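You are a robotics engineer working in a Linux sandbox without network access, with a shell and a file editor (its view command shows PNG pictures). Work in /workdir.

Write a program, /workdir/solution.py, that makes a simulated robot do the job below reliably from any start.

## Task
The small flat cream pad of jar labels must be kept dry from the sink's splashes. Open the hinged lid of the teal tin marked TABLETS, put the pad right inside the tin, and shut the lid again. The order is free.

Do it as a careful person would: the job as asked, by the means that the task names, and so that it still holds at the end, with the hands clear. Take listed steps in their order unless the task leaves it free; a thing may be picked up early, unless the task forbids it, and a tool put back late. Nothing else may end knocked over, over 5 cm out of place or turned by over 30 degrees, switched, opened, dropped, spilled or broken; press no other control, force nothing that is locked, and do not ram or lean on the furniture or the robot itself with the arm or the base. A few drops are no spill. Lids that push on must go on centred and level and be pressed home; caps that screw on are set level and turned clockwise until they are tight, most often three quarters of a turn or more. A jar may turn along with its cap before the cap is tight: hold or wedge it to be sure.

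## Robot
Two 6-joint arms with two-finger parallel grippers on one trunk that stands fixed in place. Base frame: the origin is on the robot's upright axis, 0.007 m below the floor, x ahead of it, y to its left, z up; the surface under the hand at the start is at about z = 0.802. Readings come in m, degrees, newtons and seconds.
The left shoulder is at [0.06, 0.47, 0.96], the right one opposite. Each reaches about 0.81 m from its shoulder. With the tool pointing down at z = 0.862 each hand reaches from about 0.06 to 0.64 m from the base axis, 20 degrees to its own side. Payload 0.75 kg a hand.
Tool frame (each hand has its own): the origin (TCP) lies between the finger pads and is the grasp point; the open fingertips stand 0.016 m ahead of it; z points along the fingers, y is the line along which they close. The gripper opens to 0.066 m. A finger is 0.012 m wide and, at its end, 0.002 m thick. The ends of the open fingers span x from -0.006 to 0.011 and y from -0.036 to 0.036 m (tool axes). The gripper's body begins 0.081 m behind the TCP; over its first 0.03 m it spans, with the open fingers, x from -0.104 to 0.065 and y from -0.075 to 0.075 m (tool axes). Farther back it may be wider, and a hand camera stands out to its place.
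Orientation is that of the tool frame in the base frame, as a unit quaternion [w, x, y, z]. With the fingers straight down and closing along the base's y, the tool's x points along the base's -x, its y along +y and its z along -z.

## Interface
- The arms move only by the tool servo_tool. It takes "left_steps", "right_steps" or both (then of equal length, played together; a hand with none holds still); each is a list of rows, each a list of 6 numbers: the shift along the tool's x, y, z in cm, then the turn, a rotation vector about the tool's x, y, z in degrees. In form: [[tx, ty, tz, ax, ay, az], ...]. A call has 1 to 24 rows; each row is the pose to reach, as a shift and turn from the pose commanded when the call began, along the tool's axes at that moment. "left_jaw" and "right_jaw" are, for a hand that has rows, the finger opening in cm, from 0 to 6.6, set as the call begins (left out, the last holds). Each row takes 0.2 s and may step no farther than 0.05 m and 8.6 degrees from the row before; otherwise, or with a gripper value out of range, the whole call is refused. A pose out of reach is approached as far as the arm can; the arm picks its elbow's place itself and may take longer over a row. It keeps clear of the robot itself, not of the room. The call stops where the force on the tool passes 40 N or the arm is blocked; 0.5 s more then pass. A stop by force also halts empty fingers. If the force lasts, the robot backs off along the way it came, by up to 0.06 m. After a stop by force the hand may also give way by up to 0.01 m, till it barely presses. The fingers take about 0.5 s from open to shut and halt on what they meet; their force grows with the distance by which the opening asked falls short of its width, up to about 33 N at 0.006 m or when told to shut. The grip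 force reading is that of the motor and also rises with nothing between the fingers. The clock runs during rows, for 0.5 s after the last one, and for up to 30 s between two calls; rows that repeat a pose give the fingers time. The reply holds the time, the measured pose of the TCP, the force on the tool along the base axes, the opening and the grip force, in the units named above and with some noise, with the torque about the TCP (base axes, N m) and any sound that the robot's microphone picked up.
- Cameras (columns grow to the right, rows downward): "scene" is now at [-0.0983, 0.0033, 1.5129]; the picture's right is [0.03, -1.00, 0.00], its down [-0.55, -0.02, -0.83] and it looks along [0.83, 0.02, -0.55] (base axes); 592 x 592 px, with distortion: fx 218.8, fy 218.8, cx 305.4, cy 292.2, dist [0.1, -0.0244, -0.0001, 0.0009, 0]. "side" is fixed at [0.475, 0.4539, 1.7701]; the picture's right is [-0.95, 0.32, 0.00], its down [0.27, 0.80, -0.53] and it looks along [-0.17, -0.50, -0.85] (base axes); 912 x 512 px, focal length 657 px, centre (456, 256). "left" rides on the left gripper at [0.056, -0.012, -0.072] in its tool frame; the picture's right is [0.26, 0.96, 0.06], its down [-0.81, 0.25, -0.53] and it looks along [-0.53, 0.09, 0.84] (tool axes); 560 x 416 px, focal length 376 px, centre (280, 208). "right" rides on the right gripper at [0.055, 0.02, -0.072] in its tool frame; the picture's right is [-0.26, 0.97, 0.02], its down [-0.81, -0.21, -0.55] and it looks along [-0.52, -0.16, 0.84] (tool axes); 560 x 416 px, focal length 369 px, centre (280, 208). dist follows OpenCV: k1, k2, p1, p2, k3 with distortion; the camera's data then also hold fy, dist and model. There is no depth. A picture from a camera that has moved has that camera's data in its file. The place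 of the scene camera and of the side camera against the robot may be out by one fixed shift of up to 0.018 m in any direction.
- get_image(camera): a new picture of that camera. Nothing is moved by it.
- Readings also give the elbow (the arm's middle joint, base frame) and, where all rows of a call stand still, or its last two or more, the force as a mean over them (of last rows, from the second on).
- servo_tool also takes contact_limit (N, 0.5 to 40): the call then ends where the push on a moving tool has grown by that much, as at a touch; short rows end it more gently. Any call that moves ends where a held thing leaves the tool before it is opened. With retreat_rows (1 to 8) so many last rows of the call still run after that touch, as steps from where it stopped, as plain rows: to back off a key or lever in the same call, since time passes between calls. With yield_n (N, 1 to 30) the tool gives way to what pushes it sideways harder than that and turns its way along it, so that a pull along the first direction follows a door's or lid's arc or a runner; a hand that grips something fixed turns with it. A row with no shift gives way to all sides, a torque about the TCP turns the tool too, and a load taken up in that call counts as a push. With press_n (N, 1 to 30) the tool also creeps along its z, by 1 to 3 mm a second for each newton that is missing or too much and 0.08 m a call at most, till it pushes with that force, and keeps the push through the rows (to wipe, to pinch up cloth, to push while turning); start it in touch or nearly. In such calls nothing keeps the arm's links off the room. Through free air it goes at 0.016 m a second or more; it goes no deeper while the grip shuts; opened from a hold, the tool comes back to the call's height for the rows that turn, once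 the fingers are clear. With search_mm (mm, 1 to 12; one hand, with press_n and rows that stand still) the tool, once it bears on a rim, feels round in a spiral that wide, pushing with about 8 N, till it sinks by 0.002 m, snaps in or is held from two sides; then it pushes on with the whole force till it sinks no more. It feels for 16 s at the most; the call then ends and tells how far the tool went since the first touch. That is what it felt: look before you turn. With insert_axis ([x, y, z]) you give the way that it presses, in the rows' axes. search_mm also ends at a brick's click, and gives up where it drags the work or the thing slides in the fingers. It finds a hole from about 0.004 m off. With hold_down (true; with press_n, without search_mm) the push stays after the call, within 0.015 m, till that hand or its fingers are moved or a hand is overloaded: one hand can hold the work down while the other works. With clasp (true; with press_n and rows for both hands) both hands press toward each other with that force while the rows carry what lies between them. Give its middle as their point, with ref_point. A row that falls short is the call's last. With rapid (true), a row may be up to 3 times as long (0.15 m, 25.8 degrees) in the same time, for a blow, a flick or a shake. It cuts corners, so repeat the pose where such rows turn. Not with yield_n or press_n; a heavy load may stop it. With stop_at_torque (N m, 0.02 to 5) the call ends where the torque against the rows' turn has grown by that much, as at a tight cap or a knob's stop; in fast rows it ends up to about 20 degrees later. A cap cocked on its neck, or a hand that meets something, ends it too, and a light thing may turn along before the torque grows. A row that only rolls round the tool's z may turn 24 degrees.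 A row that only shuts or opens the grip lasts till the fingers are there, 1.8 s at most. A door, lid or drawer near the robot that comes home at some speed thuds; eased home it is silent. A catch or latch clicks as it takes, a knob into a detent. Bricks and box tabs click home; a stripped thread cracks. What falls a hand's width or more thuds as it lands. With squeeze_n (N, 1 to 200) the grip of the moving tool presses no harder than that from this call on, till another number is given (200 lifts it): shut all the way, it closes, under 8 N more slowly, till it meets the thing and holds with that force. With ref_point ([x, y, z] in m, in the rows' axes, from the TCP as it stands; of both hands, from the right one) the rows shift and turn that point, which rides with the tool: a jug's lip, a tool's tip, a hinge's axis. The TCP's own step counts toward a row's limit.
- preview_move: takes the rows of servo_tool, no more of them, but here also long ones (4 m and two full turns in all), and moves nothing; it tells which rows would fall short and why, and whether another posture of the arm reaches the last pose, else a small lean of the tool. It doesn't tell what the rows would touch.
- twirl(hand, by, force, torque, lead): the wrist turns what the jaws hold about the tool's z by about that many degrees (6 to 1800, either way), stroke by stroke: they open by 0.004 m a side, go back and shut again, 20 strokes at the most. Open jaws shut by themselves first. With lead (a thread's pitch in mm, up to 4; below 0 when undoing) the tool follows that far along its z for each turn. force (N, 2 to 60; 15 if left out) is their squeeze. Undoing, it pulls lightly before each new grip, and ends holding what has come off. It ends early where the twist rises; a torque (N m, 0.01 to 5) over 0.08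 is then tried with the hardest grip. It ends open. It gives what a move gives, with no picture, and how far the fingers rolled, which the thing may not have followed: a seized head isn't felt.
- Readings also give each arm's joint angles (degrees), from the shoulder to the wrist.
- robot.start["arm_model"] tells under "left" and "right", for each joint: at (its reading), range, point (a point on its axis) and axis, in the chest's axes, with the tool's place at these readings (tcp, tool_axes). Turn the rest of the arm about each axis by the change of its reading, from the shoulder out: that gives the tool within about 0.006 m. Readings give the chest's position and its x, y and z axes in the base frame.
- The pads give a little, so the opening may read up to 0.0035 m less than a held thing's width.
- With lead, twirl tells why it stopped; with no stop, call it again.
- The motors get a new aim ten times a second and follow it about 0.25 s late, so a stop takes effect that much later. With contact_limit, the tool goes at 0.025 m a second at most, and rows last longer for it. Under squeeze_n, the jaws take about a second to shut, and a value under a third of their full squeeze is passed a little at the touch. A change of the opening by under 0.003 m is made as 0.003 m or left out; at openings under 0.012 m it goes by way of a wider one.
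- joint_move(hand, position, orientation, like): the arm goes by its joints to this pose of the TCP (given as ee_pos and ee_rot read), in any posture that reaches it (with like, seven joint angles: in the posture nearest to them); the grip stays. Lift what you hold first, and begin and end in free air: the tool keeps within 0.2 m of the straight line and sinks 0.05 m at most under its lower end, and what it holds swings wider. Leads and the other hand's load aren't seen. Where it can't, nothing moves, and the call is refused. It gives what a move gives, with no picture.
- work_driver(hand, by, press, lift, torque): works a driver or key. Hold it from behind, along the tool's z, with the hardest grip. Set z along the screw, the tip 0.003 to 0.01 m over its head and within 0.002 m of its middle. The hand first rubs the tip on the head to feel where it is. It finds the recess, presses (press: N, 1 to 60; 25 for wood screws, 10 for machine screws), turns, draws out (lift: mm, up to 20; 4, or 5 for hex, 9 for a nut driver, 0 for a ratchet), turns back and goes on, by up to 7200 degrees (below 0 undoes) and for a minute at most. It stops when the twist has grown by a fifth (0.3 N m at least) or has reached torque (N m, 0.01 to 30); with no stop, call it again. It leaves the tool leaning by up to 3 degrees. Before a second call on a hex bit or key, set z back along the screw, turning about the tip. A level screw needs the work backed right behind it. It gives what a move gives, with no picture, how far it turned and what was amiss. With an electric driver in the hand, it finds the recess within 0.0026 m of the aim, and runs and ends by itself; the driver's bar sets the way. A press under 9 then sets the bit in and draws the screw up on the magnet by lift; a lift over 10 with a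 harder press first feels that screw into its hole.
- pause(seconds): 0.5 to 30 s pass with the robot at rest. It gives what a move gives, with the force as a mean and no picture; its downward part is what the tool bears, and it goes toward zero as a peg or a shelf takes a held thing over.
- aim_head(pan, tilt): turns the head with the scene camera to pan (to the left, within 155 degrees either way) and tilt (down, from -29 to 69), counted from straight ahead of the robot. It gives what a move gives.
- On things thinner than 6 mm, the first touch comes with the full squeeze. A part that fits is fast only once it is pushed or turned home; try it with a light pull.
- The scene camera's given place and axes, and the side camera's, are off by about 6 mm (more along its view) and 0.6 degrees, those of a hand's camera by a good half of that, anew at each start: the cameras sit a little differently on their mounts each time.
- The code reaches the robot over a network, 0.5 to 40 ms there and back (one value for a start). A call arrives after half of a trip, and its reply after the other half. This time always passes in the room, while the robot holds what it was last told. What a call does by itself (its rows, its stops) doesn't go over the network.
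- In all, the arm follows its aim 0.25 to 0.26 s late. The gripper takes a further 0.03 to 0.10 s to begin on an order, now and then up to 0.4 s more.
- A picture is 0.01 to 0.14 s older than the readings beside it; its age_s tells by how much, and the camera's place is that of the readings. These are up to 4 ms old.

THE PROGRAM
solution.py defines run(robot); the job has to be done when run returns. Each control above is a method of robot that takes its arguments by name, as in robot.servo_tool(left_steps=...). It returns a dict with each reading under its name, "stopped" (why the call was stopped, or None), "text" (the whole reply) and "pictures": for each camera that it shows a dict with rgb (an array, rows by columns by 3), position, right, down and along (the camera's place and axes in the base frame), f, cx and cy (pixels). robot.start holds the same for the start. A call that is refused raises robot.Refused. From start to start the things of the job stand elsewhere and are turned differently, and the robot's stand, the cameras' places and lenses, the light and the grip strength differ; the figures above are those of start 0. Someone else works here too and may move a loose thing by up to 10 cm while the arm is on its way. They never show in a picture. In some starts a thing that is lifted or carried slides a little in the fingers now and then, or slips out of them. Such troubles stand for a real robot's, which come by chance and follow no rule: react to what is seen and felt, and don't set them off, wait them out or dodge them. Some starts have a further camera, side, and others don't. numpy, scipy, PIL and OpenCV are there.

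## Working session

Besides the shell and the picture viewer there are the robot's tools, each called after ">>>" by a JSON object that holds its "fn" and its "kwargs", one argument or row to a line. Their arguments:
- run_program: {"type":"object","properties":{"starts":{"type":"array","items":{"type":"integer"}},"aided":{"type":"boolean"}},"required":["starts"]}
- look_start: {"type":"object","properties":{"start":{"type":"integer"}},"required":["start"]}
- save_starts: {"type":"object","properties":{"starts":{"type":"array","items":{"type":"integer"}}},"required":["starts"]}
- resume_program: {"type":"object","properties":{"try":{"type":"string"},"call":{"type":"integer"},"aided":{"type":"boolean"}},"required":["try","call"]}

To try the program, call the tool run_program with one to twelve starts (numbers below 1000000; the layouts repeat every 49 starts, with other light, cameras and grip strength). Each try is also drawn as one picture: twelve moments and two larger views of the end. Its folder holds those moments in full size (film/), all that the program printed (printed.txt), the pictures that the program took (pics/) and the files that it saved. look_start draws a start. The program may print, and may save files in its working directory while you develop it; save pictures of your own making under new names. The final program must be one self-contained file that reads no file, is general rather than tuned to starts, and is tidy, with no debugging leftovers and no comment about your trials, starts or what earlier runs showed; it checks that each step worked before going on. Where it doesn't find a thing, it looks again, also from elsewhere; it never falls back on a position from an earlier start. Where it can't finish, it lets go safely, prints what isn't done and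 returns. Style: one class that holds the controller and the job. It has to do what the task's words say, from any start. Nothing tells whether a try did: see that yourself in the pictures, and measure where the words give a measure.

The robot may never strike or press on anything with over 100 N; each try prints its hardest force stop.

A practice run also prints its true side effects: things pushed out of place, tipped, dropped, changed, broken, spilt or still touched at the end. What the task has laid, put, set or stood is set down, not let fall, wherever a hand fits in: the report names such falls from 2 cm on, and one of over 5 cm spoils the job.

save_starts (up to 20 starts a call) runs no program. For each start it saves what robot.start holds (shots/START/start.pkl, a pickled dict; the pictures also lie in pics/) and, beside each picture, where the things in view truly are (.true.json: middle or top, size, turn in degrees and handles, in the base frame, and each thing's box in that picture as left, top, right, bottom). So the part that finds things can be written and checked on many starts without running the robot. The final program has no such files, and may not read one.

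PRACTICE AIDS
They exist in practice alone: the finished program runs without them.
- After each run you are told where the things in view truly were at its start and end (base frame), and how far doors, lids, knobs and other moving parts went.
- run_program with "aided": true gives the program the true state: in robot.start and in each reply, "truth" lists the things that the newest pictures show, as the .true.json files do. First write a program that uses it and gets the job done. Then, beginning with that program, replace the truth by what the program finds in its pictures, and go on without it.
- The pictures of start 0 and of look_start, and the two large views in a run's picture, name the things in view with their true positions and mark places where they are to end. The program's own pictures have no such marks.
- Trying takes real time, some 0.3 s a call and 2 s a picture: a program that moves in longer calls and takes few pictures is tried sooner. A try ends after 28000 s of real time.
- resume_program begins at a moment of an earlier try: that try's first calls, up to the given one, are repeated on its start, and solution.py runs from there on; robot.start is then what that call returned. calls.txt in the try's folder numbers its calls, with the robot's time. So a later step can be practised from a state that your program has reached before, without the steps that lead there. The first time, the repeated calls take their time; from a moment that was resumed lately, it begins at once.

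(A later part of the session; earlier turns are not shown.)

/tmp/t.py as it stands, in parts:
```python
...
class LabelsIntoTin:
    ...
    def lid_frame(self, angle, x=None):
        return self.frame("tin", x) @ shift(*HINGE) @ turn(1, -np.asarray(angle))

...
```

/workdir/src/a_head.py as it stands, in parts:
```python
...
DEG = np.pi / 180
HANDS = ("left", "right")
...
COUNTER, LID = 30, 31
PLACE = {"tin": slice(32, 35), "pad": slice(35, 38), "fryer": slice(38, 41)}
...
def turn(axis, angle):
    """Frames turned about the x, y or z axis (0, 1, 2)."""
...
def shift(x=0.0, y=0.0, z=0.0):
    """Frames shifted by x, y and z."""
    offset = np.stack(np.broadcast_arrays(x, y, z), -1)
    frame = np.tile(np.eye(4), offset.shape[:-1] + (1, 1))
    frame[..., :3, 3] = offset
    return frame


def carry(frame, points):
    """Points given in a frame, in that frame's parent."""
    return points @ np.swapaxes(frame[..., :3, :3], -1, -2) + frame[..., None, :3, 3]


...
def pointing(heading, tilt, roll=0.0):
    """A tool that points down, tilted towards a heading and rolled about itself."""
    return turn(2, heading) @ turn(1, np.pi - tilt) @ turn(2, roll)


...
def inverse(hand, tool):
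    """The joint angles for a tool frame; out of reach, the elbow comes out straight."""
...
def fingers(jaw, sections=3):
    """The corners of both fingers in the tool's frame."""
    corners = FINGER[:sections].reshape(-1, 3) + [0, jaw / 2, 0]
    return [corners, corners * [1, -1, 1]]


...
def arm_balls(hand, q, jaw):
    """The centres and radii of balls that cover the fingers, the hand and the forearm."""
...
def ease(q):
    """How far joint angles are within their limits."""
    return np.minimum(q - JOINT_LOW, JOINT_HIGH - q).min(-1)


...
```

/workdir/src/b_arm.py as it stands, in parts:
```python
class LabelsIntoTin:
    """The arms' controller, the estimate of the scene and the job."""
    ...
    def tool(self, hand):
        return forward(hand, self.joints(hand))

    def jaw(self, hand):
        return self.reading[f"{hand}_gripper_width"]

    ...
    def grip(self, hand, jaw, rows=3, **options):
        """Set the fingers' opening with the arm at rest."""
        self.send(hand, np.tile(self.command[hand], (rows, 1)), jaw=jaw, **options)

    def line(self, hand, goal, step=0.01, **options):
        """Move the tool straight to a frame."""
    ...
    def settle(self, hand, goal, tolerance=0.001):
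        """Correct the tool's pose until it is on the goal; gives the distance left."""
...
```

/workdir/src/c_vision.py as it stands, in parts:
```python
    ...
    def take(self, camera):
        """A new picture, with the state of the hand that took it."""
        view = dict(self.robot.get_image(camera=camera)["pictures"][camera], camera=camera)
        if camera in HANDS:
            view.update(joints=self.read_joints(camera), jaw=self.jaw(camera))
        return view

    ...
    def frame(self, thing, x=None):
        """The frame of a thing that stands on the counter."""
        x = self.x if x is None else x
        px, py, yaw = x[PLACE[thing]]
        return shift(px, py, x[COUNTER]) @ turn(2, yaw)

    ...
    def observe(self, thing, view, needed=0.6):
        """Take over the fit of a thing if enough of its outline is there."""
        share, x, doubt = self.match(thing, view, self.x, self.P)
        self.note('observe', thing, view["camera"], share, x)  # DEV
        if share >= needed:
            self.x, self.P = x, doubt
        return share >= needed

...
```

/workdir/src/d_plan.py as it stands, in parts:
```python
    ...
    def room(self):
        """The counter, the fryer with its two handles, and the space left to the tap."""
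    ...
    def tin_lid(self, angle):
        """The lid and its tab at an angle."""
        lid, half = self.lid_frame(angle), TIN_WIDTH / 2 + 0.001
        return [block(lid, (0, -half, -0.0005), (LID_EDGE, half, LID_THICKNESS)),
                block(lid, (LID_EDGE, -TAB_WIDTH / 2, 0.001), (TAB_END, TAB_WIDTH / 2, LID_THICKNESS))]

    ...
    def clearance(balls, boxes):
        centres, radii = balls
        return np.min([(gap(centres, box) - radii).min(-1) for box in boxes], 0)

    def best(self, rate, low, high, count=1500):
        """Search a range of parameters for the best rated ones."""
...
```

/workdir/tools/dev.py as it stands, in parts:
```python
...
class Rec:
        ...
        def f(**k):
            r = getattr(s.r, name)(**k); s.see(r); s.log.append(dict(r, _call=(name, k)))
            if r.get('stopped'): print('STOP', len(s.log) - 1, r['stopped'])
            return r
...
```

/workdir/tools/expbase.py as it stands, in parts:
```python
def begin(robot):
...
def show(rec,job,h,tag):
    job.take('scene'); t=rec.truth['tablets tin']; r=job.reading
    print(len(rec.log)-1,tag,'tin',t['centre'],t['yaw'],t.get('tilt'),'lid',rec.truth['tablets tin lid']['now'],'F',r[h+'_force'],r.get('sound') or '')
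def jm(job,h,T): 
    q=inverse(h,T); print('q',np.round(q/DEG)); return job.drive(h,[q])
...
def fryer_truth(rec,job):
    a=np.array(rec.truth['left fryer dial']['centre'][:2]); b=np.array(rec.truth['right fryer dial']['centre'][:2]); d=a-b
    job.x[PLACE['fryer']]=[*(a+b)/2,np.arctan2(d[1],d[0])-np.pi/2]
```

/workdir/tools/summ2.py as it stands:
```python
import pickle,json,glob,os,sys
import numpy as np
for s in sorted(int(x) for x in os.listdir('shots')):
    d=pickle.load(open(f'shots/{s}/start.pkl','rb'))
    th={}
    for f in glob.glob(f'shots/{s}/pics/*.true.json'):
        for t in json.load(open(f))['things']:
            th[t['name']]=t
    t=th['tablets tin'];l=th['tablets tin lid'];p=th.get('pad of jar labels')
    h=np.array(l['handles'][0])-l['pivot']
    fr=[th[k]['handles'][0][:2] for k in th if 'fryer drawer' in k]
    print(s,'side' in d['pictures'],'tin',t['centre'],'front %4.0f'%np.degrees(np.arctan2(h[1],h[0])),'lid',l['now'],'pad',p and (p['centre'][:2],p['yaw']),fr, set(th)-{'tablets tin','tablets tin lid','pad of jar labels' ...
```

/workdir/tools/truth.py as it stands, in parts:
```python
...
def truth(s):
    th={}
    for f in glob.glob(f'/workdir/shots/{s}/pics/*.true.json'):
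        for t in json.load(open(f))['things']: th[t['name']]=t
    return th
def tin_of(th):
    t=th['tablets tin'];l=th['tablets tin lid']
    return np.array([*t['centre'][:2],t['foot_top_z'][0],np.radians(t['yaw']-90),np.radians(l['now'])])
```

```bash
cd /workdir && cat tools/dev.py tools/expbase.py; echo ------; cat /tmp/e.py; echo -----; cat tools/off1.py; cat tools/truth.py; ls runs tools v
```

```text
import pickle, time
np.set_printoptions(precision=4, suppress=True, linewidth=170)
class Rec:
    def __init__(s, robot):
        s.r = robot; s.start = robot.start; s.log = [robot.start]; s.Refused = robot.Refused; s.truth = {}; s.see(robot.start)
    def see(s, r):
        for t in (r.get('truth') or []):
            if isinstance(t, dict): s.truth[t['name']] = t
    def __getattr__(s, name):
        def f(**k):
            r = getattr(s.r, name)(**k); s.see(r); s.log.append(dict(r, _call=(name, k)))
            if r.get('stopped'): print('STOP', len(s.log) - 1, r['stopped'])
            return r
        return f
    def tin(s):
        t = s.truth['tablets tin']; l = s.truth['tablets tin lid']
        return np.array([*t['centre'][:2], np.radians(t['yaw'] - 90), np.radians(l['now']), t['foot_top_z'][0]])
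    def pad(s):
        t = s.truth['pad of jar labels']; return np.array([*t['centre'][:2], np.radians(t['yaw'])])
def draw(job):
    thing, view, x, points, found, miss, clarity = job.dbg
    im = (255 * (view['rgb'][:, :, ::-1] / 255.) ** .7).astype('u1').copy()
    for X in job.parts(thing, view, x):
        cv2.polylines(im, [cv2.convexHull((job.project(view, x, X)[0].clip(-4000, 4000) * 16).astype('i4'))], True, (0, 0, 255), 1, cv2.LINE_AA, 4)
    if view['camera'] != 'scene':
        for q, m, c in zip(found, miss, clarity):
            if c > 0: cv2.circle(im, tuple(q.round().astype(int)), 1, (0, 255, 0) if abs(m) < 1.6 else (255, 0, 255), -1)
    return im
def note(job, what, *a):
    n = len(job.robot.log) - 1
    if what == 'observe':
        thing, cam, share, x = a; d = x - job.x
        s = f'{n} {thing}/{cam} {share:.2f}'
        if thing == 'fingers': s += ' mount %s' % np.round(x[MOUNT[cam]][:3] * 1000, 1)
        else:
            s += ' at %.3f %.3f %.0f z0 %.3f lid %.1f' % (*x[PLACE[thing]][:2], x[PLACE[thing]][2] / DEG, x[COUNTER], x[LID] / DEG)
            if cam in HANDS and share > 0:
                v = job.dbg[1]
                rel = lambda x: (np.linalg.inv(job.view_tool(v, x)) @ job.frame(thing, x))[:3, 3]
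                s += ' rel %s dq %s' % (np.round((rel(x) - rel(job.x)) * 1000, 1), np.round(x[OFFSETS[cam]] / DEG, 1))
        print(s)
        if share > 0: cv2.imwrite(f'fit_{n:03d}_{thing}_{cam}.png', draw(job))
    else: print(n, what, *a)
LabelsIntoTin.note = note
def begin(robot):
    rec=Rec(robot); job=LabelsIntoTin(rec)
    for h in HANDS:
        job.observe('fingers',dict(robot.start['pictures'][h],camera=h,joints=job.read_joints(h),jaw=job.jaw(h)),.4)
    for h in HANDS:
        job.line(h,shift(.25,.45*SIDE[h],1.16)@pointing(0,0),.035)
    rec.aim_head(pan=5,tilt=45); v=job.take('scene')
    t=rec.tin(); job.x[PLACE['tin']]=t[:3]; job.x[LID]=t[3]; job.x[COUNTER]=t[4]; job.forget(np.r_[PLACE['tin'],LID,COUNTER],[.002,.002,.02,.02,.001])
    job.x[PLACE['pad']]=rec.pad(); job.forget(PLACE['pad'],[.002,.002,.02])
    print('truth',t[:2],t[2:4]/DEG,t[4])
    return rec,job
def show(rec,job,h,tag):
    job.take('scene'); t=rec.truth['tablets tin']; r=job.reading
    print(len(rec.log)-1,tag,'tin',t['centre'],t['yaw'],t.get('tilt'),'lid',rec.truth['tablets tin lid']['now'],'F',r[h+'_force'],r.get('sound') or '')
def jm(job,h,T): 
    q=inverse(h,T); print('q',np.round(q/DEG)); return job.drive(h,[q])
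def jac(h,q):
    T=forward(h,q); J=[]
    for j in range(6):
        U=forward(h,q+1e-6*np.eye(6)[j]); J.append(np.r_[(U-T)[:3,3],Rotation.from_matrix(U[:3,:3]@T[:3,:3].T).as_rotvec()]/1e-6)
    return np.array(J).T
def fryer_truth(rec,job):
    a=np.array(rec.truth['left fryer dial']['centre'][:2]); b=np.array(rec.truth['right fryer dial']['centre'][:2]); d=a-b
    job.x[PLACE['fryer']]=[*(a+b)/2,np.arctan2(d[1],d[0])-np.pi/2]
------
MODE='front'
def run(robot):
    rec,job=begin(robot); fryer_truth(rec,job)
    try:
        yaw=job.x[PLACE['tin']][2]; sg=np.sign(np.sin(yaw))
        g='left' if sg>0 else 'right'; h='right' if g=='left' else 'left'
        if MODE=='side': g,h=h,g
        th=-28*DEG if MODE=='front' else 25*DEG
        def pinch(up=0): return job.lid_frame(0)@shift(.1245 if th<0 else .122,0,-.002 if th<0 else -.004)@pointing(np.pi,th,np.pi*(th<0))@shift(-.0034,0,-.016-up)
        def wall(): return job.frame('tin')@(shift(.055,sg*.045,0)@turn(2,np.pi) if MODE=='front' else shift(.04,sg*.075,0)@turn(2,-sg*np.pi/2))
        TIP=np.vstack([f[:4] for f in fingers(0)])
        def hold(p,back=0,up=0):
            R=pointing(p[...,1],p[...,2],p[...,3]); c=carry(R,TIP); c=np.take_along_axis(c,c[...,0].argmax(-1)[...,None,None],-2)[...,0,:]
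            return wall()@shift(-back,0,p[...,0]+up)@shift(*(-c).T)@R
        qh=inverse(h,pinch()); other=arm_balls(h,qh,.045); print('pinch',qh/DEG,job.clearance(other,job.room()))
        def rate(p):
            q=inverse(g,hold(p)); B=arm_balls(g,q,0)
            d=(np.linalg.norm(B[0][:,::4,None]-other[0][::4],axis=-1)-B[1][::4,None]-other[1][::4]).min((1,2))
            return np.minimum(np.minimum(np.minimum(job.clearance(B,job.room()),d),3*job.clearance(B,job.tin_lid(0)+job.tin_lid(.2))).clip(None,.02),ease(q)*.1)-.005*abs(p[:,1])
        sc,p=job.best(rate,[.022,-1.1,.5,-np.pi],[.035,1.1,1.2,np.pi]); print('hold',sc,p,inverse(g,hold(p))/DEG)
        job.grip(h,.05); job.grip(g,.04)
        jm(job,g,hold(p,.04,.06)); job.observe('tin',job.take(g),.4)
        jm(job,h,pinch(.09)); job.observe('tin',job.take(h),.4)
        job.line(h,pinch(.025)); job.observe('tin',job.take(h),.4); job.settle(h,pinch(.02))
        job.line(g,hold(p,.02)); job.observe('tin',job.take(g),.4); job.grip(g,0); job.settle(g,hold(p,.008))
        job.line(h,pinch(),.005); print('err',((job.tool(h)-pinch())[:3,3]*1000).round(1)); job.grip(h,0,5); print('jaw',job.jaw(h),job.reading[h+'_grasp_force']); job.take(h); show(rec,job,h,'pinched')
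        n=wall()[:3,0]; F=wall()[:3,:3].T
        def push(hand,d): job.send(hand,inverse(hand,shift(*d)@forward(hand,job.command[hand]))[None].repeat(2,0))
        def rep(i): print('  tool',(F@(job.tool(h)-pinch())[:3,3]*1000).round(1),'hold',(F@job.reading[g+'_force']).round(0),(F@(job.tool(g)-hold(p))[:3,3]*1000).round(1),end=' '); show(rec,job,h,i)
        job.line(g,hold(p,0),.003,free=False); job.line(h,shift(*(-.001*n+[0,0,.001]))@pinch(),.003,free=False); rep('touch')
        for i in range(3): push(g,.003*n); push(h,-.003*n); rep('sq')
        for i in range(12):
            push(h,[0,0,.002]); rep(i)
            if rec.truth['tablets tin lid']['now']>5: break
        job.take(h); job.take(g)
        for i in range(3): push(g,-.003*n); push(h,.003*n)
        job.grip(h,.05); job.line(g,hold(p,.03,.01)); job.line(h,pinch(.08)); show(rec,job,h,'off')
    finally: pickle.dump(rec.log,open('log.pkl','wb'))
-----
# offline: replay pictures of logged runs through the EKF
import glob,sys,os
exec(open('/workdir/tools/truth.py').read())
class Fake:
    Refused=Exception
    def __init__(s,L): s.start=L[0]; s.log=[0]
os.chdir('/workdir/v')
for d in sorted(glob.glob(sys.argv[1])):
    L=pickle.load(open(d+'/log.pkl','rb')); s=int(d.split('start')[-1]); th=truth(s); t=tin_of(th)
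    job=LabelsIntoTin(Fake(L)); print(d,t[:3],t[3:]/DEG)
    job.x[PLACE['tin']]=t[[0,1,3]]+[.005,-.005,.05]; job.x[LID]=0.1; job.forget(np.r_[PLACE['tin'],LID],[.01,.01,.08,.12])
    p=th['pad of jar labels']; job.x[PLACE['pad']]=[*p['centre'][:2],np.radians(p['yaw'])]; job.forget(PLACE['pad'],[.01,.01,.08])
    for h in HANDS:
        v=dict(L[0]['pictures'][h],camera=h,joints=job.read_joints(h),jaw=job.jaw(h)); t0=time.time(); job.observe('fingers',v,.4)
    prev={h:job.tool(h) for h in HANDS}
    for i,r in enumerate(L[1:],1):
        job.robot.log.append(0)
        if 'left_ee_pos' in r: job.reading=r
        for c,p in r['pictures'].items():
            if c=='side': continue
            v=dict(p,camera=c)
            if c in HANDS:
                v.update(joints=job.read_joints(c),jaw=job.jaw(c))
                m,a=distance(prev[c],job.tool(c)); prev[c]=job.tool(c)
                job.loosen(OFFSETS[c],np.array([0.7,0.9,1.0,1.2,1.2,1.5])*DEG*min(m+.2*a+.01,.5)**.5)
            t0=time.time()
            if '007' in d and c in HANDS: job.observe('fingers',v,.4)
            else: job.observe('tin',v); job.observe('pad',v)
    print('time',time.time()-t0)
import pickle,json,glob,os,numpy as np
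def truth(s):
    th={}
    for f in glob.glob(f'/workdir/shots/{s}/pics/*.true.json'):
        for t in json.load(open(f))['things']: th[t['name']]=t
    return th
def tin_of(th):
    t=th['tablets tin'];l=th['tablets tin lid']
    return np.array([*t['centre'][:2],t['foot_top_z'][0],np.radians(t['yaw']-90),np.radians(l['now'])])
runs:
004_start4
005_start13
005_start4
005_start40
005_start7
006_start1
006_start10
006_start3
006_start40
006_start8
007_start14
007_start27
007_start34
008_start37
009_start11
009_start15
009_start17
010_start37
011_start11
011_start37
012_start13
012_start2
013_start13
013_start2

tools:
base.py
data.py
dev.py
expbase.py
mont.py
off1.py
summ.py
summ2.py
tile.py
truth.py
vis.py

v:
a.png
b.png
fit_000_fingers_left.png
fit_000_fingers_right.png
fit_004_pad_scene.png
fit_004_tin_scene.png
fit_006_pad_left.png
fit_006_tin_left.png
fit_008_pad_left.png
fit_008_tin_left.png
fit_011_pad_left.png
fit_011_tin_left.png
fit_014_pad_left.png
fit_014_tin_left.png
fit_016_tin_left.png
fit_019_pad_left.png
fit_019_tin_left.png
fit_022_tin_left.png
fit_024_tin_left.png
fit_027_tin_right.png
fit_029_pad_right.png
fit_029_tin_right.png
fit_031_pad_right.png
fit_031_tin_right.png
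fit_033_pad_right.png
fit_033_tin_right.png
fit_035_tin_right.png
```

```bash
cd /workdir && python3 tools/summ2.py; cat runs/013_start13/printed.txt; cat runs/012_start2/printed.txt; ls runs/013_start13 runs/013_start13/*/
```

```text
0 True tin [0.441, 0.045, 0.942] front   25 lid 12.1 pad ([0.339, 0.244], 99.0) [[0.502, 0.269], [0.513, 0.094]] 
1 True tin [0.448, -0.071, 0.929] front   33 lid -0.0 pad ([0.53, 0.151], -88.0) [] 
2 True tin [0.373, 0.052, 0.937] front  -71 lid -0.0 pad ([0.382, 0.239], -98.0) [[0.474, 0.263], [0.487, 0.088]] 
3 True tin [0.468, -0.055, 0.934] front -108 lid 9.2 pad ([0.479, 0.232], 6.0) [] 
4 True tin [0.511, -0.038, 0.933] front  167 lid -0.0 pad ([0.471, 0.234], 108.0) [] 
5 True tin [0.49, -0.15, 0.944] front    0 lid 14.1 pad ([0.5, 0.191], -69.0) [] 
6 True tin [0.454, 0.043, 0.932] front   21 lid -0.0 pad ([0.489, 0.196], -87.0) [[0.543, 0.123]] 
7 True tin [0.43, -0.069, 0.933] front  -77 lid 10.7 pad ([0.422, 0.088], 11.0) [] 
8 True tin [0.516, -0.066, 0.94] front  -36 lid -0.0 pad ([0.524, 0.116], -106.0) [] 
9 True tin [0.473, -0.035, 0.935] front  100 lid -0.0 pad ([0.453, 0.09], -21.0) [[0.509, 0.228]] 
10 True tin [0.49, -0.016, 0.93] front   93 lid -0.0 pad ([0.391, 0.134], 28.0) [] 
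11 True tin [0.447, -0.018, 0.925] front  169 lid -0.0 pad ([0.451, 0.171], -103.0) [[0.504, 0.242], [0.503, 0.067]] 
12 True tin [0.463, 0.053, 0.928] front   94 lid 0.0 pad ([0.395, 0.199], -67.0) [[0.568, 0.261], [0.57, 0.086]] 
13 True tin [0.416, -0.04, 0.932] front   82 lid -0.0 pad ([0.415, 0.239], 21.0) [] 
14 True tin [0.476, 0.005, 0.931] front  -66 lid -0.0 pad ([0.562, 0.2], 171.0) [] 
15 True tin [0.366, -0.022, 0.932] front -172 lid 8.5 pad ([0.368, 0.159], 175.0) [[0.49, 0.045], [0.485, 0.22]] 
16 True tin [0.482, 0.064, 0.934] front  126 lid 0.0 pad ([0.484, 0.274], -179.0) [[0.567, 0.13], [0.557, 0.305]] 
17 True tin [0.419, -0.018, 0.925] front -169 lid 14.5 pad ([0.421, 0.242], 123.0) [[0.495, 0.204], [0.492, 0.029]] 
18 True tin [0.347, 0.005, 0.94] front    2 lid 13.9 pad ([0.354, 0.302], 91.0) [[0.46, 0.264], [0.477, 0.09]] 
19 True tin [0.491, 0.019, 0.928] front  161 lid 11.5 pad ([0.4, 0.183], -90.0) [[0.448, 0.238], [0.556, 0.101]] 
20 True tin [0.466, -0.044, 0.942] front -113 lid -0.0 pad ([0.551, 0.076], -39.0) [] 
21 True tin [0.385, -0.004, 0.942] front  133 lid 12.8 pad ([0.459, 0.118], 107.0) [[0.512, 0.19], [0.508, 0.015]] 
22 True tin [0.43, 0.066, 0.941] front  -82 lid -0.0 pad ([0.422, 0.223], -79.0) [[0.499, 0.162], [0.484, 0.336]] 
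23 True tin [0.389, -0.003, 0.932] front   92 lid 10.5 pad ([0.385, 0.211], -15.0) [[0.516, 0.219], [0.516, 0.044]] 
24 True tin [0.43, 0.061, 0.929] front  153 lid -0.0 pad ([0.323, 0.265], 10.0) [[0.499, 0.318], [0.51, 0.144]] 
25 True tin [0.396, 0.044, 0.929] front -138 lid -0.0 pad ([0.394, 0.271], 159.0) [[0.513, 0.28], [0.523, 0.105]] 
26 True tin [0.384, 0.06, 0.929] front  154 lid 0.0 pad ([0.354, 0.299], -131.0) [[0.486, 0.242], [0.486, 0.067]] 
27 True tin [0.528, -0.09, 0.943] front  -19 lid -0.0 pad ([0.497, 0.12], 154.0) [] 
28 True tin [0.488, -0.033, 0.939] front   71 lid -0.0 pad ([0.476, 0.164], 168.0) [] 
29 True tin [0.362, 0.067, 0.934] front  -83 lid -0.0 pad ([0.439, 0.32], -46.0) [[0.46, 0.298], [0.478, 0.124]] 
30 True tin [0.372, -0.086, 0.937] front    7 lid 8.2 pad ([0.416, 0.078], 52.0) [[0.493, -0.047]] 
31 True tin [0.431, 0.092, 0.926] front  109 lid -0.0 pad ([0.39, 0.334], -54.0) [[0.495, 0.323], [0.515, 0.149]] 
32 True tin [0.409, 0.03, 0.935] front  113 lid 14.7 pad ([0.408, 0.168], 147.0) [[0.526, 0.284], [0.547, 0.11]] 
33 True tin [0.431, 0.013, 0.927] front  166 lid 15.0 pad ([0.427, 0.175], 109.0) [] 
34 True tin [0.534, -0.007, 0.931] front -100 lid 0.0 pad ([0.449, 0.193], -72.0) [] 
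35 True tin [0.469, 0.027, 0.94] front -150 lid 16.5 pad ([0.408, 0.257], 154.0) [[0.518, 0.29], [0.538, 0.116]] 
36 True tin [0.393, 0.034, 0.934] front  -90 lid 7.7 pad ([0.405, 0.268], -48.0) [[0.517, 0.216], [0.51, 0.041]] 
37 True tin [0.394, -0.035, 0.942] front -178 lid -0.0 pad ([0.374, 0.172], 18.0) [[0.503, 0.223]] 
38 True tin [0.537, -0.029, 0.937] front  131 lid 14.2 pad ([0.433, 0.03], 55.0) [[0.435, 0.21]] 
39 True tin [0.448, -0.019, 0.926] front  173 lid 15.0 pad ([0.471, 0.137], -72.0) [] 
40 True tin [0.518, -0.073, 0.931] front -175 lid 11.9 pad ([0.448, 0.148], -22.0) [] 
41 True tin [0.448, -0.012, 0.93] front   78 lid 10.5 pad ([0.5, 0.103], 151.0) [] 
42 True tin [0.516, 0.046, 0.926] front -155 lid -0.0 pad ([0.54, 0.267], -117.0) [] 
43 True tin [0.414, -0.042, 0.926] front -137 lid 0.0 pad ([0.422, 0.123], -107.0) [[0.549, -0.001]] 
44 True tin [0.466, -0.004, 0.93] front -115 lid -0.0 pad ([0.415, 0.16], -62.0) [] 
45 True tin [0.477, -0.002, 0.943] front -152 lid 6.1 pad ([0.54, 0.207], 47.0) [] 
46 True tin [0.472, 0.049, 0.942] front   98 lid -0.0 pad ([0.436, 0.262], 170.0) [[0.51, 0.147], [0.498, 0.321]] 
47 True tin [0.451, -0.089, 0.928] front  -35 lid -0.0 pad ([0.423, 0.13], -8.0) [[0.53, 0.163], [0.529, -0.012]] 
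48 True tin [0.384, 0.138, 0.933] front -162 lid -0.0 pad ([0.353, 0.354], -53.0) [[0.518, 0.336]] 
0 fingers/left 0.61 mount [ 1.3 -0.3 -0.6]
0 fingers/right 0.94 mount [-4.1  3.  -0.5]
truth [ 0.416 -0.04 ] [82. -0.] 0.907
pinch [ 48.6392  49.4448  42.6145  16.5587  64.9387 -37.349 ] 0.0466526421860709
hold 0.019568950371375276 [0.0309 0.0862 0.9663 2.1427] [ -39.7136   32.9951   89.5069  -71.9269   43.9755 -134.2497]
q [ -35.   24.   90.  -64.   51. -142.]
9 tin/left 0.86 at 0.416 -0.040 83 z0 0.907 lid 0.8 rel [-2.3 -4.4  5.7] dq [ 0.9 -0.2 -0.1 -1.4  1.5 -2. ]
q [ 46.  41.  42.  17.  74. -38.]
11 tin/right 0.34 at 0.416 -0.040 83 z0 0.907 lid 0.7 rel [ 4.  -4.1 -0.4] dq [-0.2 -0.  -0.   0.6 -0.6  3.1]
13 tin/right 0.98 at 0.416 -0.040 83 z0 0.907 lid 0.7 rel [ 7.3 -5.4  3.3] dq [-0.2 -0.3 -0.4  1.  -0.3  3.1]
17 tin/left 0.78 at 0.416 -0.040 83 z0 0.907 lid 0.4 rel [-0.5 -0.1 -0.3] dq [ 0.7 -0.3 -0.3 -0.9  1.2 -2.9]
err [-0.8  1.   4.9]
jaw 0.031 22.1
26 pinched tin [0.418, -0.039, 0.932] 172.0 0 lid -0.0 F [-14.1, -15.0, 0.3] 
  tool [-2.3 -0.4  4.4] hold [-13. -11.   2.] [-2.9  3.  -1.3] 29 touch tin [0.418, -0.039, 0.932] 173.0 0 lid -0.0 F [-15.8, -19.9, -0.4] 
  tool [-2.7  0.8  4.8] hold [-15. -12.   2.] [-1.8  4.7 -1.8] 32 sq tin [0.42, -0.04, 0.932] 174.0 0 lid -0.0 F [-21.2, -26.6, -0.1] 
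  tool [-4.8  2.9  4.1] hold [-18. -12.   2.] [-0.7  6.3 -2. ] 35 sq tin [0.425, -0.039, 0.934] 176.0 2 lid -0.0 F [-21.4, -28.4, 0.8] 
  tool [-6.   4.8  3.7] hold [-19. -13.   1.] [ 1.   6.8 -4. ] 38 sq tin [0.428, -0.04, 0.936] 177.0 4 lid -0.0 F [-20.9, -29.4, -0.6] 
  tool [-6.   4.9  3.8] hold [-19. -13.   2.] [ 1.2  6.6 -4. ] 40 0 tin [0.429, -0.04, 0.936] 177.0 5 lid -0.0 F [-21.0, -28.9, -0.2] 
  tool [-5.9  4.9  3.8] hold [-17. -13.   3.] [ 1.4  6.4 -4. ] 42 1 tin [0.429, -0.04, 0.936] 178.0 4 lid -0.0 F [-15.1, -23.0, 0.1] 
  tool [-5.7  4.9  3.9] hold [-18. -12.   2.] [ 1.8  6.4 -4. ] 44 2 tin [0.429, -0.04, 0.936] 178.0 4 lid -0.0 F [-18.3, -25.4, -2.5] 
  tool [-5.3  5.   4. ] hold [-18. -12.   2.] [ 2.2  6.  -3.8] 46 3 tin [0.429, -0.041, 0.935] 178.0 4 lid -0.0 F [-20.4, -30.1, -4.5] 
  tool [-5.2  5.1  4.1] hold [-17. -13.   2.] [ 2.3  5.7 -3.8] 48 4 tin [0.429, -0.041, 0.935] 178.0 4 lid 0.0 F [-22.3, -30.9, -5.3] 
  tool [-5.2  5.2  4.6] hold [-15. -13.   1.] [ 4.   4.3 -3.2] 50 5 tin [0.432, -0.04, 0.932] -179.0 0 lid 0.0 F [-21.7, -30.6, -6.9] 
  tool [-5.2  5.2  4.7] hold [-15. -12.   1.] [ 4.3  4.1 -3.1] 52 6 tin [0.432, -0.04, 0.932] -179.0 0 lid 0.1 F [-22.7, -31.6, -8.5] 
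STOP 53 stopped in row 2 (right hand): the force on the tool passed its limit at 40 N (the readings are from after the stop); the commanded pose is now the measured one
  tool [-5.3  5.3  4.8] hold [-2. -5. -1.] [ 4.2  3.8 -3.3] 54 7 tin [0.433, -0.04, 0.932] -179.0 0 lid 0.1 F [3.7, 4.3, 1.0] 
  tool [-5.3  5.3  4.9] hold [-1. -5. -0.] [ 4.2  3.8 -3.4] 56 8 tin [0.433, -0.04, 0.932] -179.0 0 lid 0.1 F [-5.9, -6.8, -1.4] 
  tool [-4.4  4.7  4.8] hold [-2. -5. -1.] [ 4.2  3.8 -3.4] 58 9 tin [0.432, -0.041, 0.932] -179.0 0 lid 0.0 F [-14.4, -17.1, -7.1] 
  tool [-3.1  5.2  5.4] hold [-3. -5. -2.] [ 4.   4.  -3.5] 60 10 tin [0.43, -0.042, 0.932] 179.0 0 lid 0.1 F [-17.6, -20.2, -9.1] 
  tool [-2.6  5.4  7.2] hold [-2. -4. -2.] [ 3.9  4.  -3.6] 62 11 tin [0.43, -0.042, 0.933] 179.0 1 lid 0.1 F [-17.3, -20.1, -10.6] 
74 off tin [0.428, -0.046, 0.932] 178.0 0 lid -0.0 F [20.3, 20.8, 7.7] 
0 fingers/left 0.72 mount [-1.1  4.  -0.4]
0 fingers/right 1.00 mount [ 1.9 -3.8 -4.2]
truth [0.373 0.052] [-71.  -0.] 0.912
pinch [ 46.1125  46.9804  45.4476  22.7443  76.6543 -66.0636] 0.04488690869129652
hold 0.024369297919073708 [-0.0126  1.2547  0.     -0.3006] [ -52.0926   32.6591   63.7464    0.       83.5944 -141.2054]
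q [ -52.   34.   42.    0.  104. -141.]
8 tin/left 0.90 at 0.373 0.052 -71 z0 0.912 lid -0.6 rel [  9.2 -17.4   0.2] dq [ 0.2 -0.7  0.6 -1.2  2.2  1.1]
q [ 46.  51.  20.  22.  96. -58.]
10 tin/right 0.68 at 0.374 0.051 -70 z0 0.912 lid -0.9 rel [ -9.6   6.4 -12. ] dq [ 1.2  0.7  0.3 -3.3 -1.  -0.2]
12 tin/right 0.49 at 0.374 0.051 -70 z0 0.912 lid -0.8 rel [ 1.  -0.6  0.3] dq [ 1.3  0.6  0.3 -3.4 -1.  -0.2]
18 tin/left 0.75 at 0.373 0.051 -70 z0 0.912 lid -0.8 rel [0.8 5.  1.4] dq [ 1.4 -0.4 -0.1 -2.6  2.5  1. ]
err [-0.7  0.7  0.3]
jaw 0.0313 21.5
27 pinched tin [0.373, 0.052, 0.937] 20.0 0 lid 0.0 F [4.2, 6.2, -0.6] 
f0 [2.2, -3.3, 8.2]
time_s: 35.5
 [-1.2, -1.3, 23.7] [ 0.1  0.1 -0.6]
  tool [ 0.8 -0.5  0.9] hold [1.3, -1.6, 24.5] [ 0.9  0.3 -0.6] False 32 0 tin [0.374, 0.05, 0.937] 19.0 0 lid 0.1 F [-2.1, -0.5, -7.1] 
  tool [ 1.3 -0.6  2.4] hold [1.5, -4.4, 26.6] [ 1.3  0.3 -0.7] False 34 1 tin [0.374, 0.05, 0.938] 19.0 1 lid 0.1 F [-1.9, -0.9, -14.0] 
  tool [ 1.3 -1.   5.5] hold [3.0, -4.5, 26.1] [ 1.4  0.4 -0.7] False 36 2 tin [0.374, 0.049, 0.939] 19.0 2 lid 0.1 F [-2.5, 0.3, -13.8] 
  tool [ 1.5 -1.2  8.5] hold [3.0, -4.2, 26.5] [ 1.4  0.4 -0.7] False 38 3 tin [0.374, 0.048, 0.941] 19.0 4 lid 0.1 F [-4.7, 0.0, -15.3] 
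  tool [ 2.4 -1.1 12. ] hold [2.7, -4.1, 23.5] [ 2.5  0.6 -0.8] False 40 4 tin [0.375, 0.046, 0.942] 19.0 6 lid 0.1 F [-4.0, 0.8, -13.5] 
  tool [ 2.3 -1.  15.3] hold [3.9, -4.6, 28.4] [ 2.9  0.8 -0.9] False 42 5 tin [0.375, 0.045, 0.944] 19.0 7 lid 0.1 F [-4.5, -0.1, -14.0] 
  tool [ 2.7 -1.2 15.7] hold [3.3, -5.7, 27.4] [ 2.8  0.8 -0.9] False 44 6 tin [0.375, 0.045, 0.944] 19.0 8 lid 0.1 F [-2.7, 2.6, -14.4] 
  tool [ 2.6 -1.6 19.5] hold [3.1, -5.1, 24.7] [ 3.1  0.8 -1. ] False 46 7 tin [0.376, 0.044, 0.946] 18.0 9 lid 0.1 F [-3.1, 2.5, -12.4] 
  tool [ 2.8 -1.5 23.1] hold [3.1, -5.6, 25.6] [ 3.3  0.7 -1.3] False 48 8 tin [0.376, 0.042, 0.948] 18.0 12 lid 0.1 F [-4.1, 2.7, -13.8] 
err [  0.9   1.  -24.3]
54 off tin [0.377, 0.04, 0.937] 18.0 0 lid -0.0 F [-19.1, -18.5, -10.9] 
runs/013_start13:
calls.txt
film
film.png
fit_000_fingers_left.png
fit_000_fingers_right.png
fit_009_tin_left.png
fit_011_tin_right.png
fit_013_tin_right.png
fit_017_tin_left.png
log.pkl
pics
printed.txt
solution.py

runs/013_start13/film/:
00_0s.png
01_6s.png
02_27s.png
03_35s.png
04_38s.png
05_43s.png
06_45s.png
07_48s.png
08_50s.png
09_52s.png
10_59s.png
11_64s.png

runs/013_start13/pics/:
000_left.json
000_left.png
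000_right.json
000_right.png
000_scene.json
000_scene.png
000_side.json
000_side.png
005_scene.json
005_scene.png
011_left.json
011_left.png
014_right.json
014_right.png
016_right.json
016_right.png
021_left.json
021_left.png
030_right.json
030_right.png
031_scene.json
031_scene.png
034_scene.json
034_scene.png
037_scene.json
037_scene.png
040_scene.json
040_scene.png
043_scene.json
043_scene.png
045_scene.json
045_scene.png
047_scene.json
047_scene.png
049_scene.json
049_scene.png
051_scene.json
051_scene.png
053_scene.json
053_scene.png
055_scene.json
055_scene.png
057_scene.json
057_scene.png
059_scene.json
059_scene.png
061_scene.json
061_scene.png
063_scene.json
063_scene.png
065_scene.json
065_scene.png
067_scene.json
067_scene.png
068_right.json
068_right.png
069_left.json
069_left.png
080_scene.json
080_scene.png
```

View /workdir/start0/pics/000_scene.png

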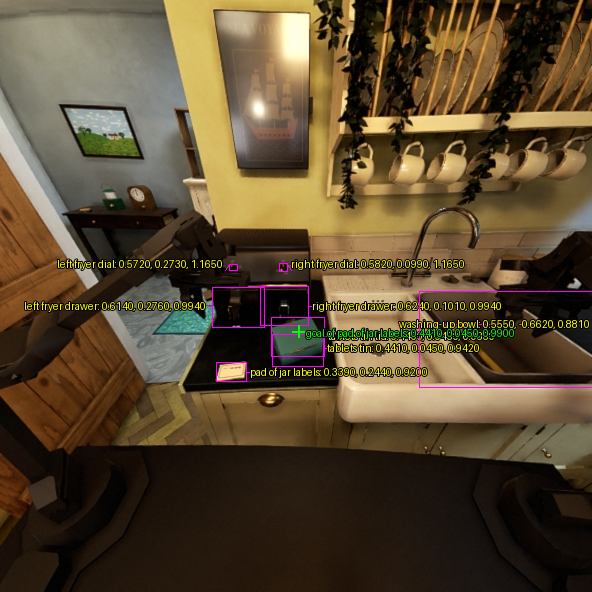

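```bash
cd /workdir && cat > /tmp/e.py <<'EOF'
def run(robot):
    rec,job=begin(robot); fryer_truth(rec,job)
    try:
        g='left'; s=-1
        def corner(d=.02,back=0,tilt=50*DEG,z=.028):
            return job.frame('tin')@shift(.055,s*.075,z)@turn(2,-s*135*DEG)@shift(d)@pointing(0,tilt)@shift(.0016,0,-.016-back)
        print('x_tool',corner()[:3,0])
        jm(job,g,corner(back=.09)); job.observe('tin',job.take(g),.4)
        job.line(g,corner(back=.03)); job.observe('tin',job.take(g),.4); job.settle(g,corner())
        job.take(g); show(rec,job,g,'at')
        for j in (.046,.042,.039,.036,.033,.028,0):
            job.grip(g,j,4); print('jaw',j,job.jaw(g),job.reading[g+'_grasp_force'],end=' '); show(rec,job,g,'')
        job.take(g)
        job.line(g,shift(z=.008)@job.tool(g)); print('jaw',job.jaw(g),job.reading[g+'_grasp_force'],end=' '); show(rec,job,g,'lift')
        job.line(g,shift(z=-.008)@job.tool(g)); job.grip(g,.066)
        job.line(g,corner(back=.09))
    finally: pickle.dump(rec.log,open('log.pkl','wb'))
EOF
cat src/a_head.py src/b_arm.py src/c_vision.py src/d_plan.py tools/dev.py tools/expbase.py /tmp/e.py > solution.py
```

```text
(no output)
```

>>> {"fn": "run_program", "kwargs": {
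  "starts": [37],
  "aided": true
}}

```text
start 37: the program crashed; ended at 3 s after 4 calls; force stops 0; side effects: none; picture: runs/014_start37/film.png
truly, at the start (base frame, m): tablets tin lid middle [0.393, -0.035, 0.97], turned to -0.0 degrees (shut 0.0, open 100.0); pad of jar labels middle [0.374, 0.172, 0.92], turned 18.0 degrees; tablets tin middle [0.394, -0.035, 0.942], turned -88.0 degrees; left fryer dial middle [0.573, 0.226, 1.164], turned to 0.0 degrees (shut 0.0, open 240.0); left fryer drawer middle [0.615, 0.227, 0.994], slid to 0.0 (shut 0.0, open 0.2); washing-up bowl middle [0.515, -0.716, 0.881], turned -87.0 degrees
truly, at the end (base frame, m): tablets tin lid middle [0.393, -0.035, 0.97], turned to -0.0 degrees (shut 0.0, open 100.0); pad of jar labels middle [0.374, 0.172, 0.92], turned 18.0 degrees; tablets tin middle [0.394, -0.035, 0.942], turned -88.0 degrees; left fryer dial middle [0.573, 0.226, 1.164], turned to 0.0 degrees (shut 0.0, open 240.0)
truly, parts that move: tablets tin lid turns from 0 (shut) to 100 (open) degrees: -0 at the start, -0 to -0 on the way, -0 at the end; left fryer dial turns from 0 (shut) to 240 (open) degrees: 0 at the start, 0 to 0 on the way, 0 at the end; left fryer drawer slides from 0 (shut) to 200 (open) mm: 0 at the start, 0 to 0 on the way, 0 at the end
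0 fingers/left 0.79 mount [-1.4  1.  -2.2]
0 fingers/right 0.99 mount [-2.4  2.3  7.7]
truth [ 0.394 -0.035] [-178.   -0.] 0.917
Traceback (most recent call last):
  File "solution.py", line 660, in run
    rec,job=begin(robot); fryer_truth(rec,job)
                          ~~~~~~~~~~~^^^^^^^^^
  File "solution.py", line 657, in fryer_truth
    a=np.array(rec.truth['left fryer dial']['centre'][:2]); b=np.array(rec.truth['right fryer dial']['centre'][:2]); d=a-b
                                                                       ~~~~~~~~~^^^^^^^^^^^^^^^^^^^^
KeyError: 'right fryer dial'
```

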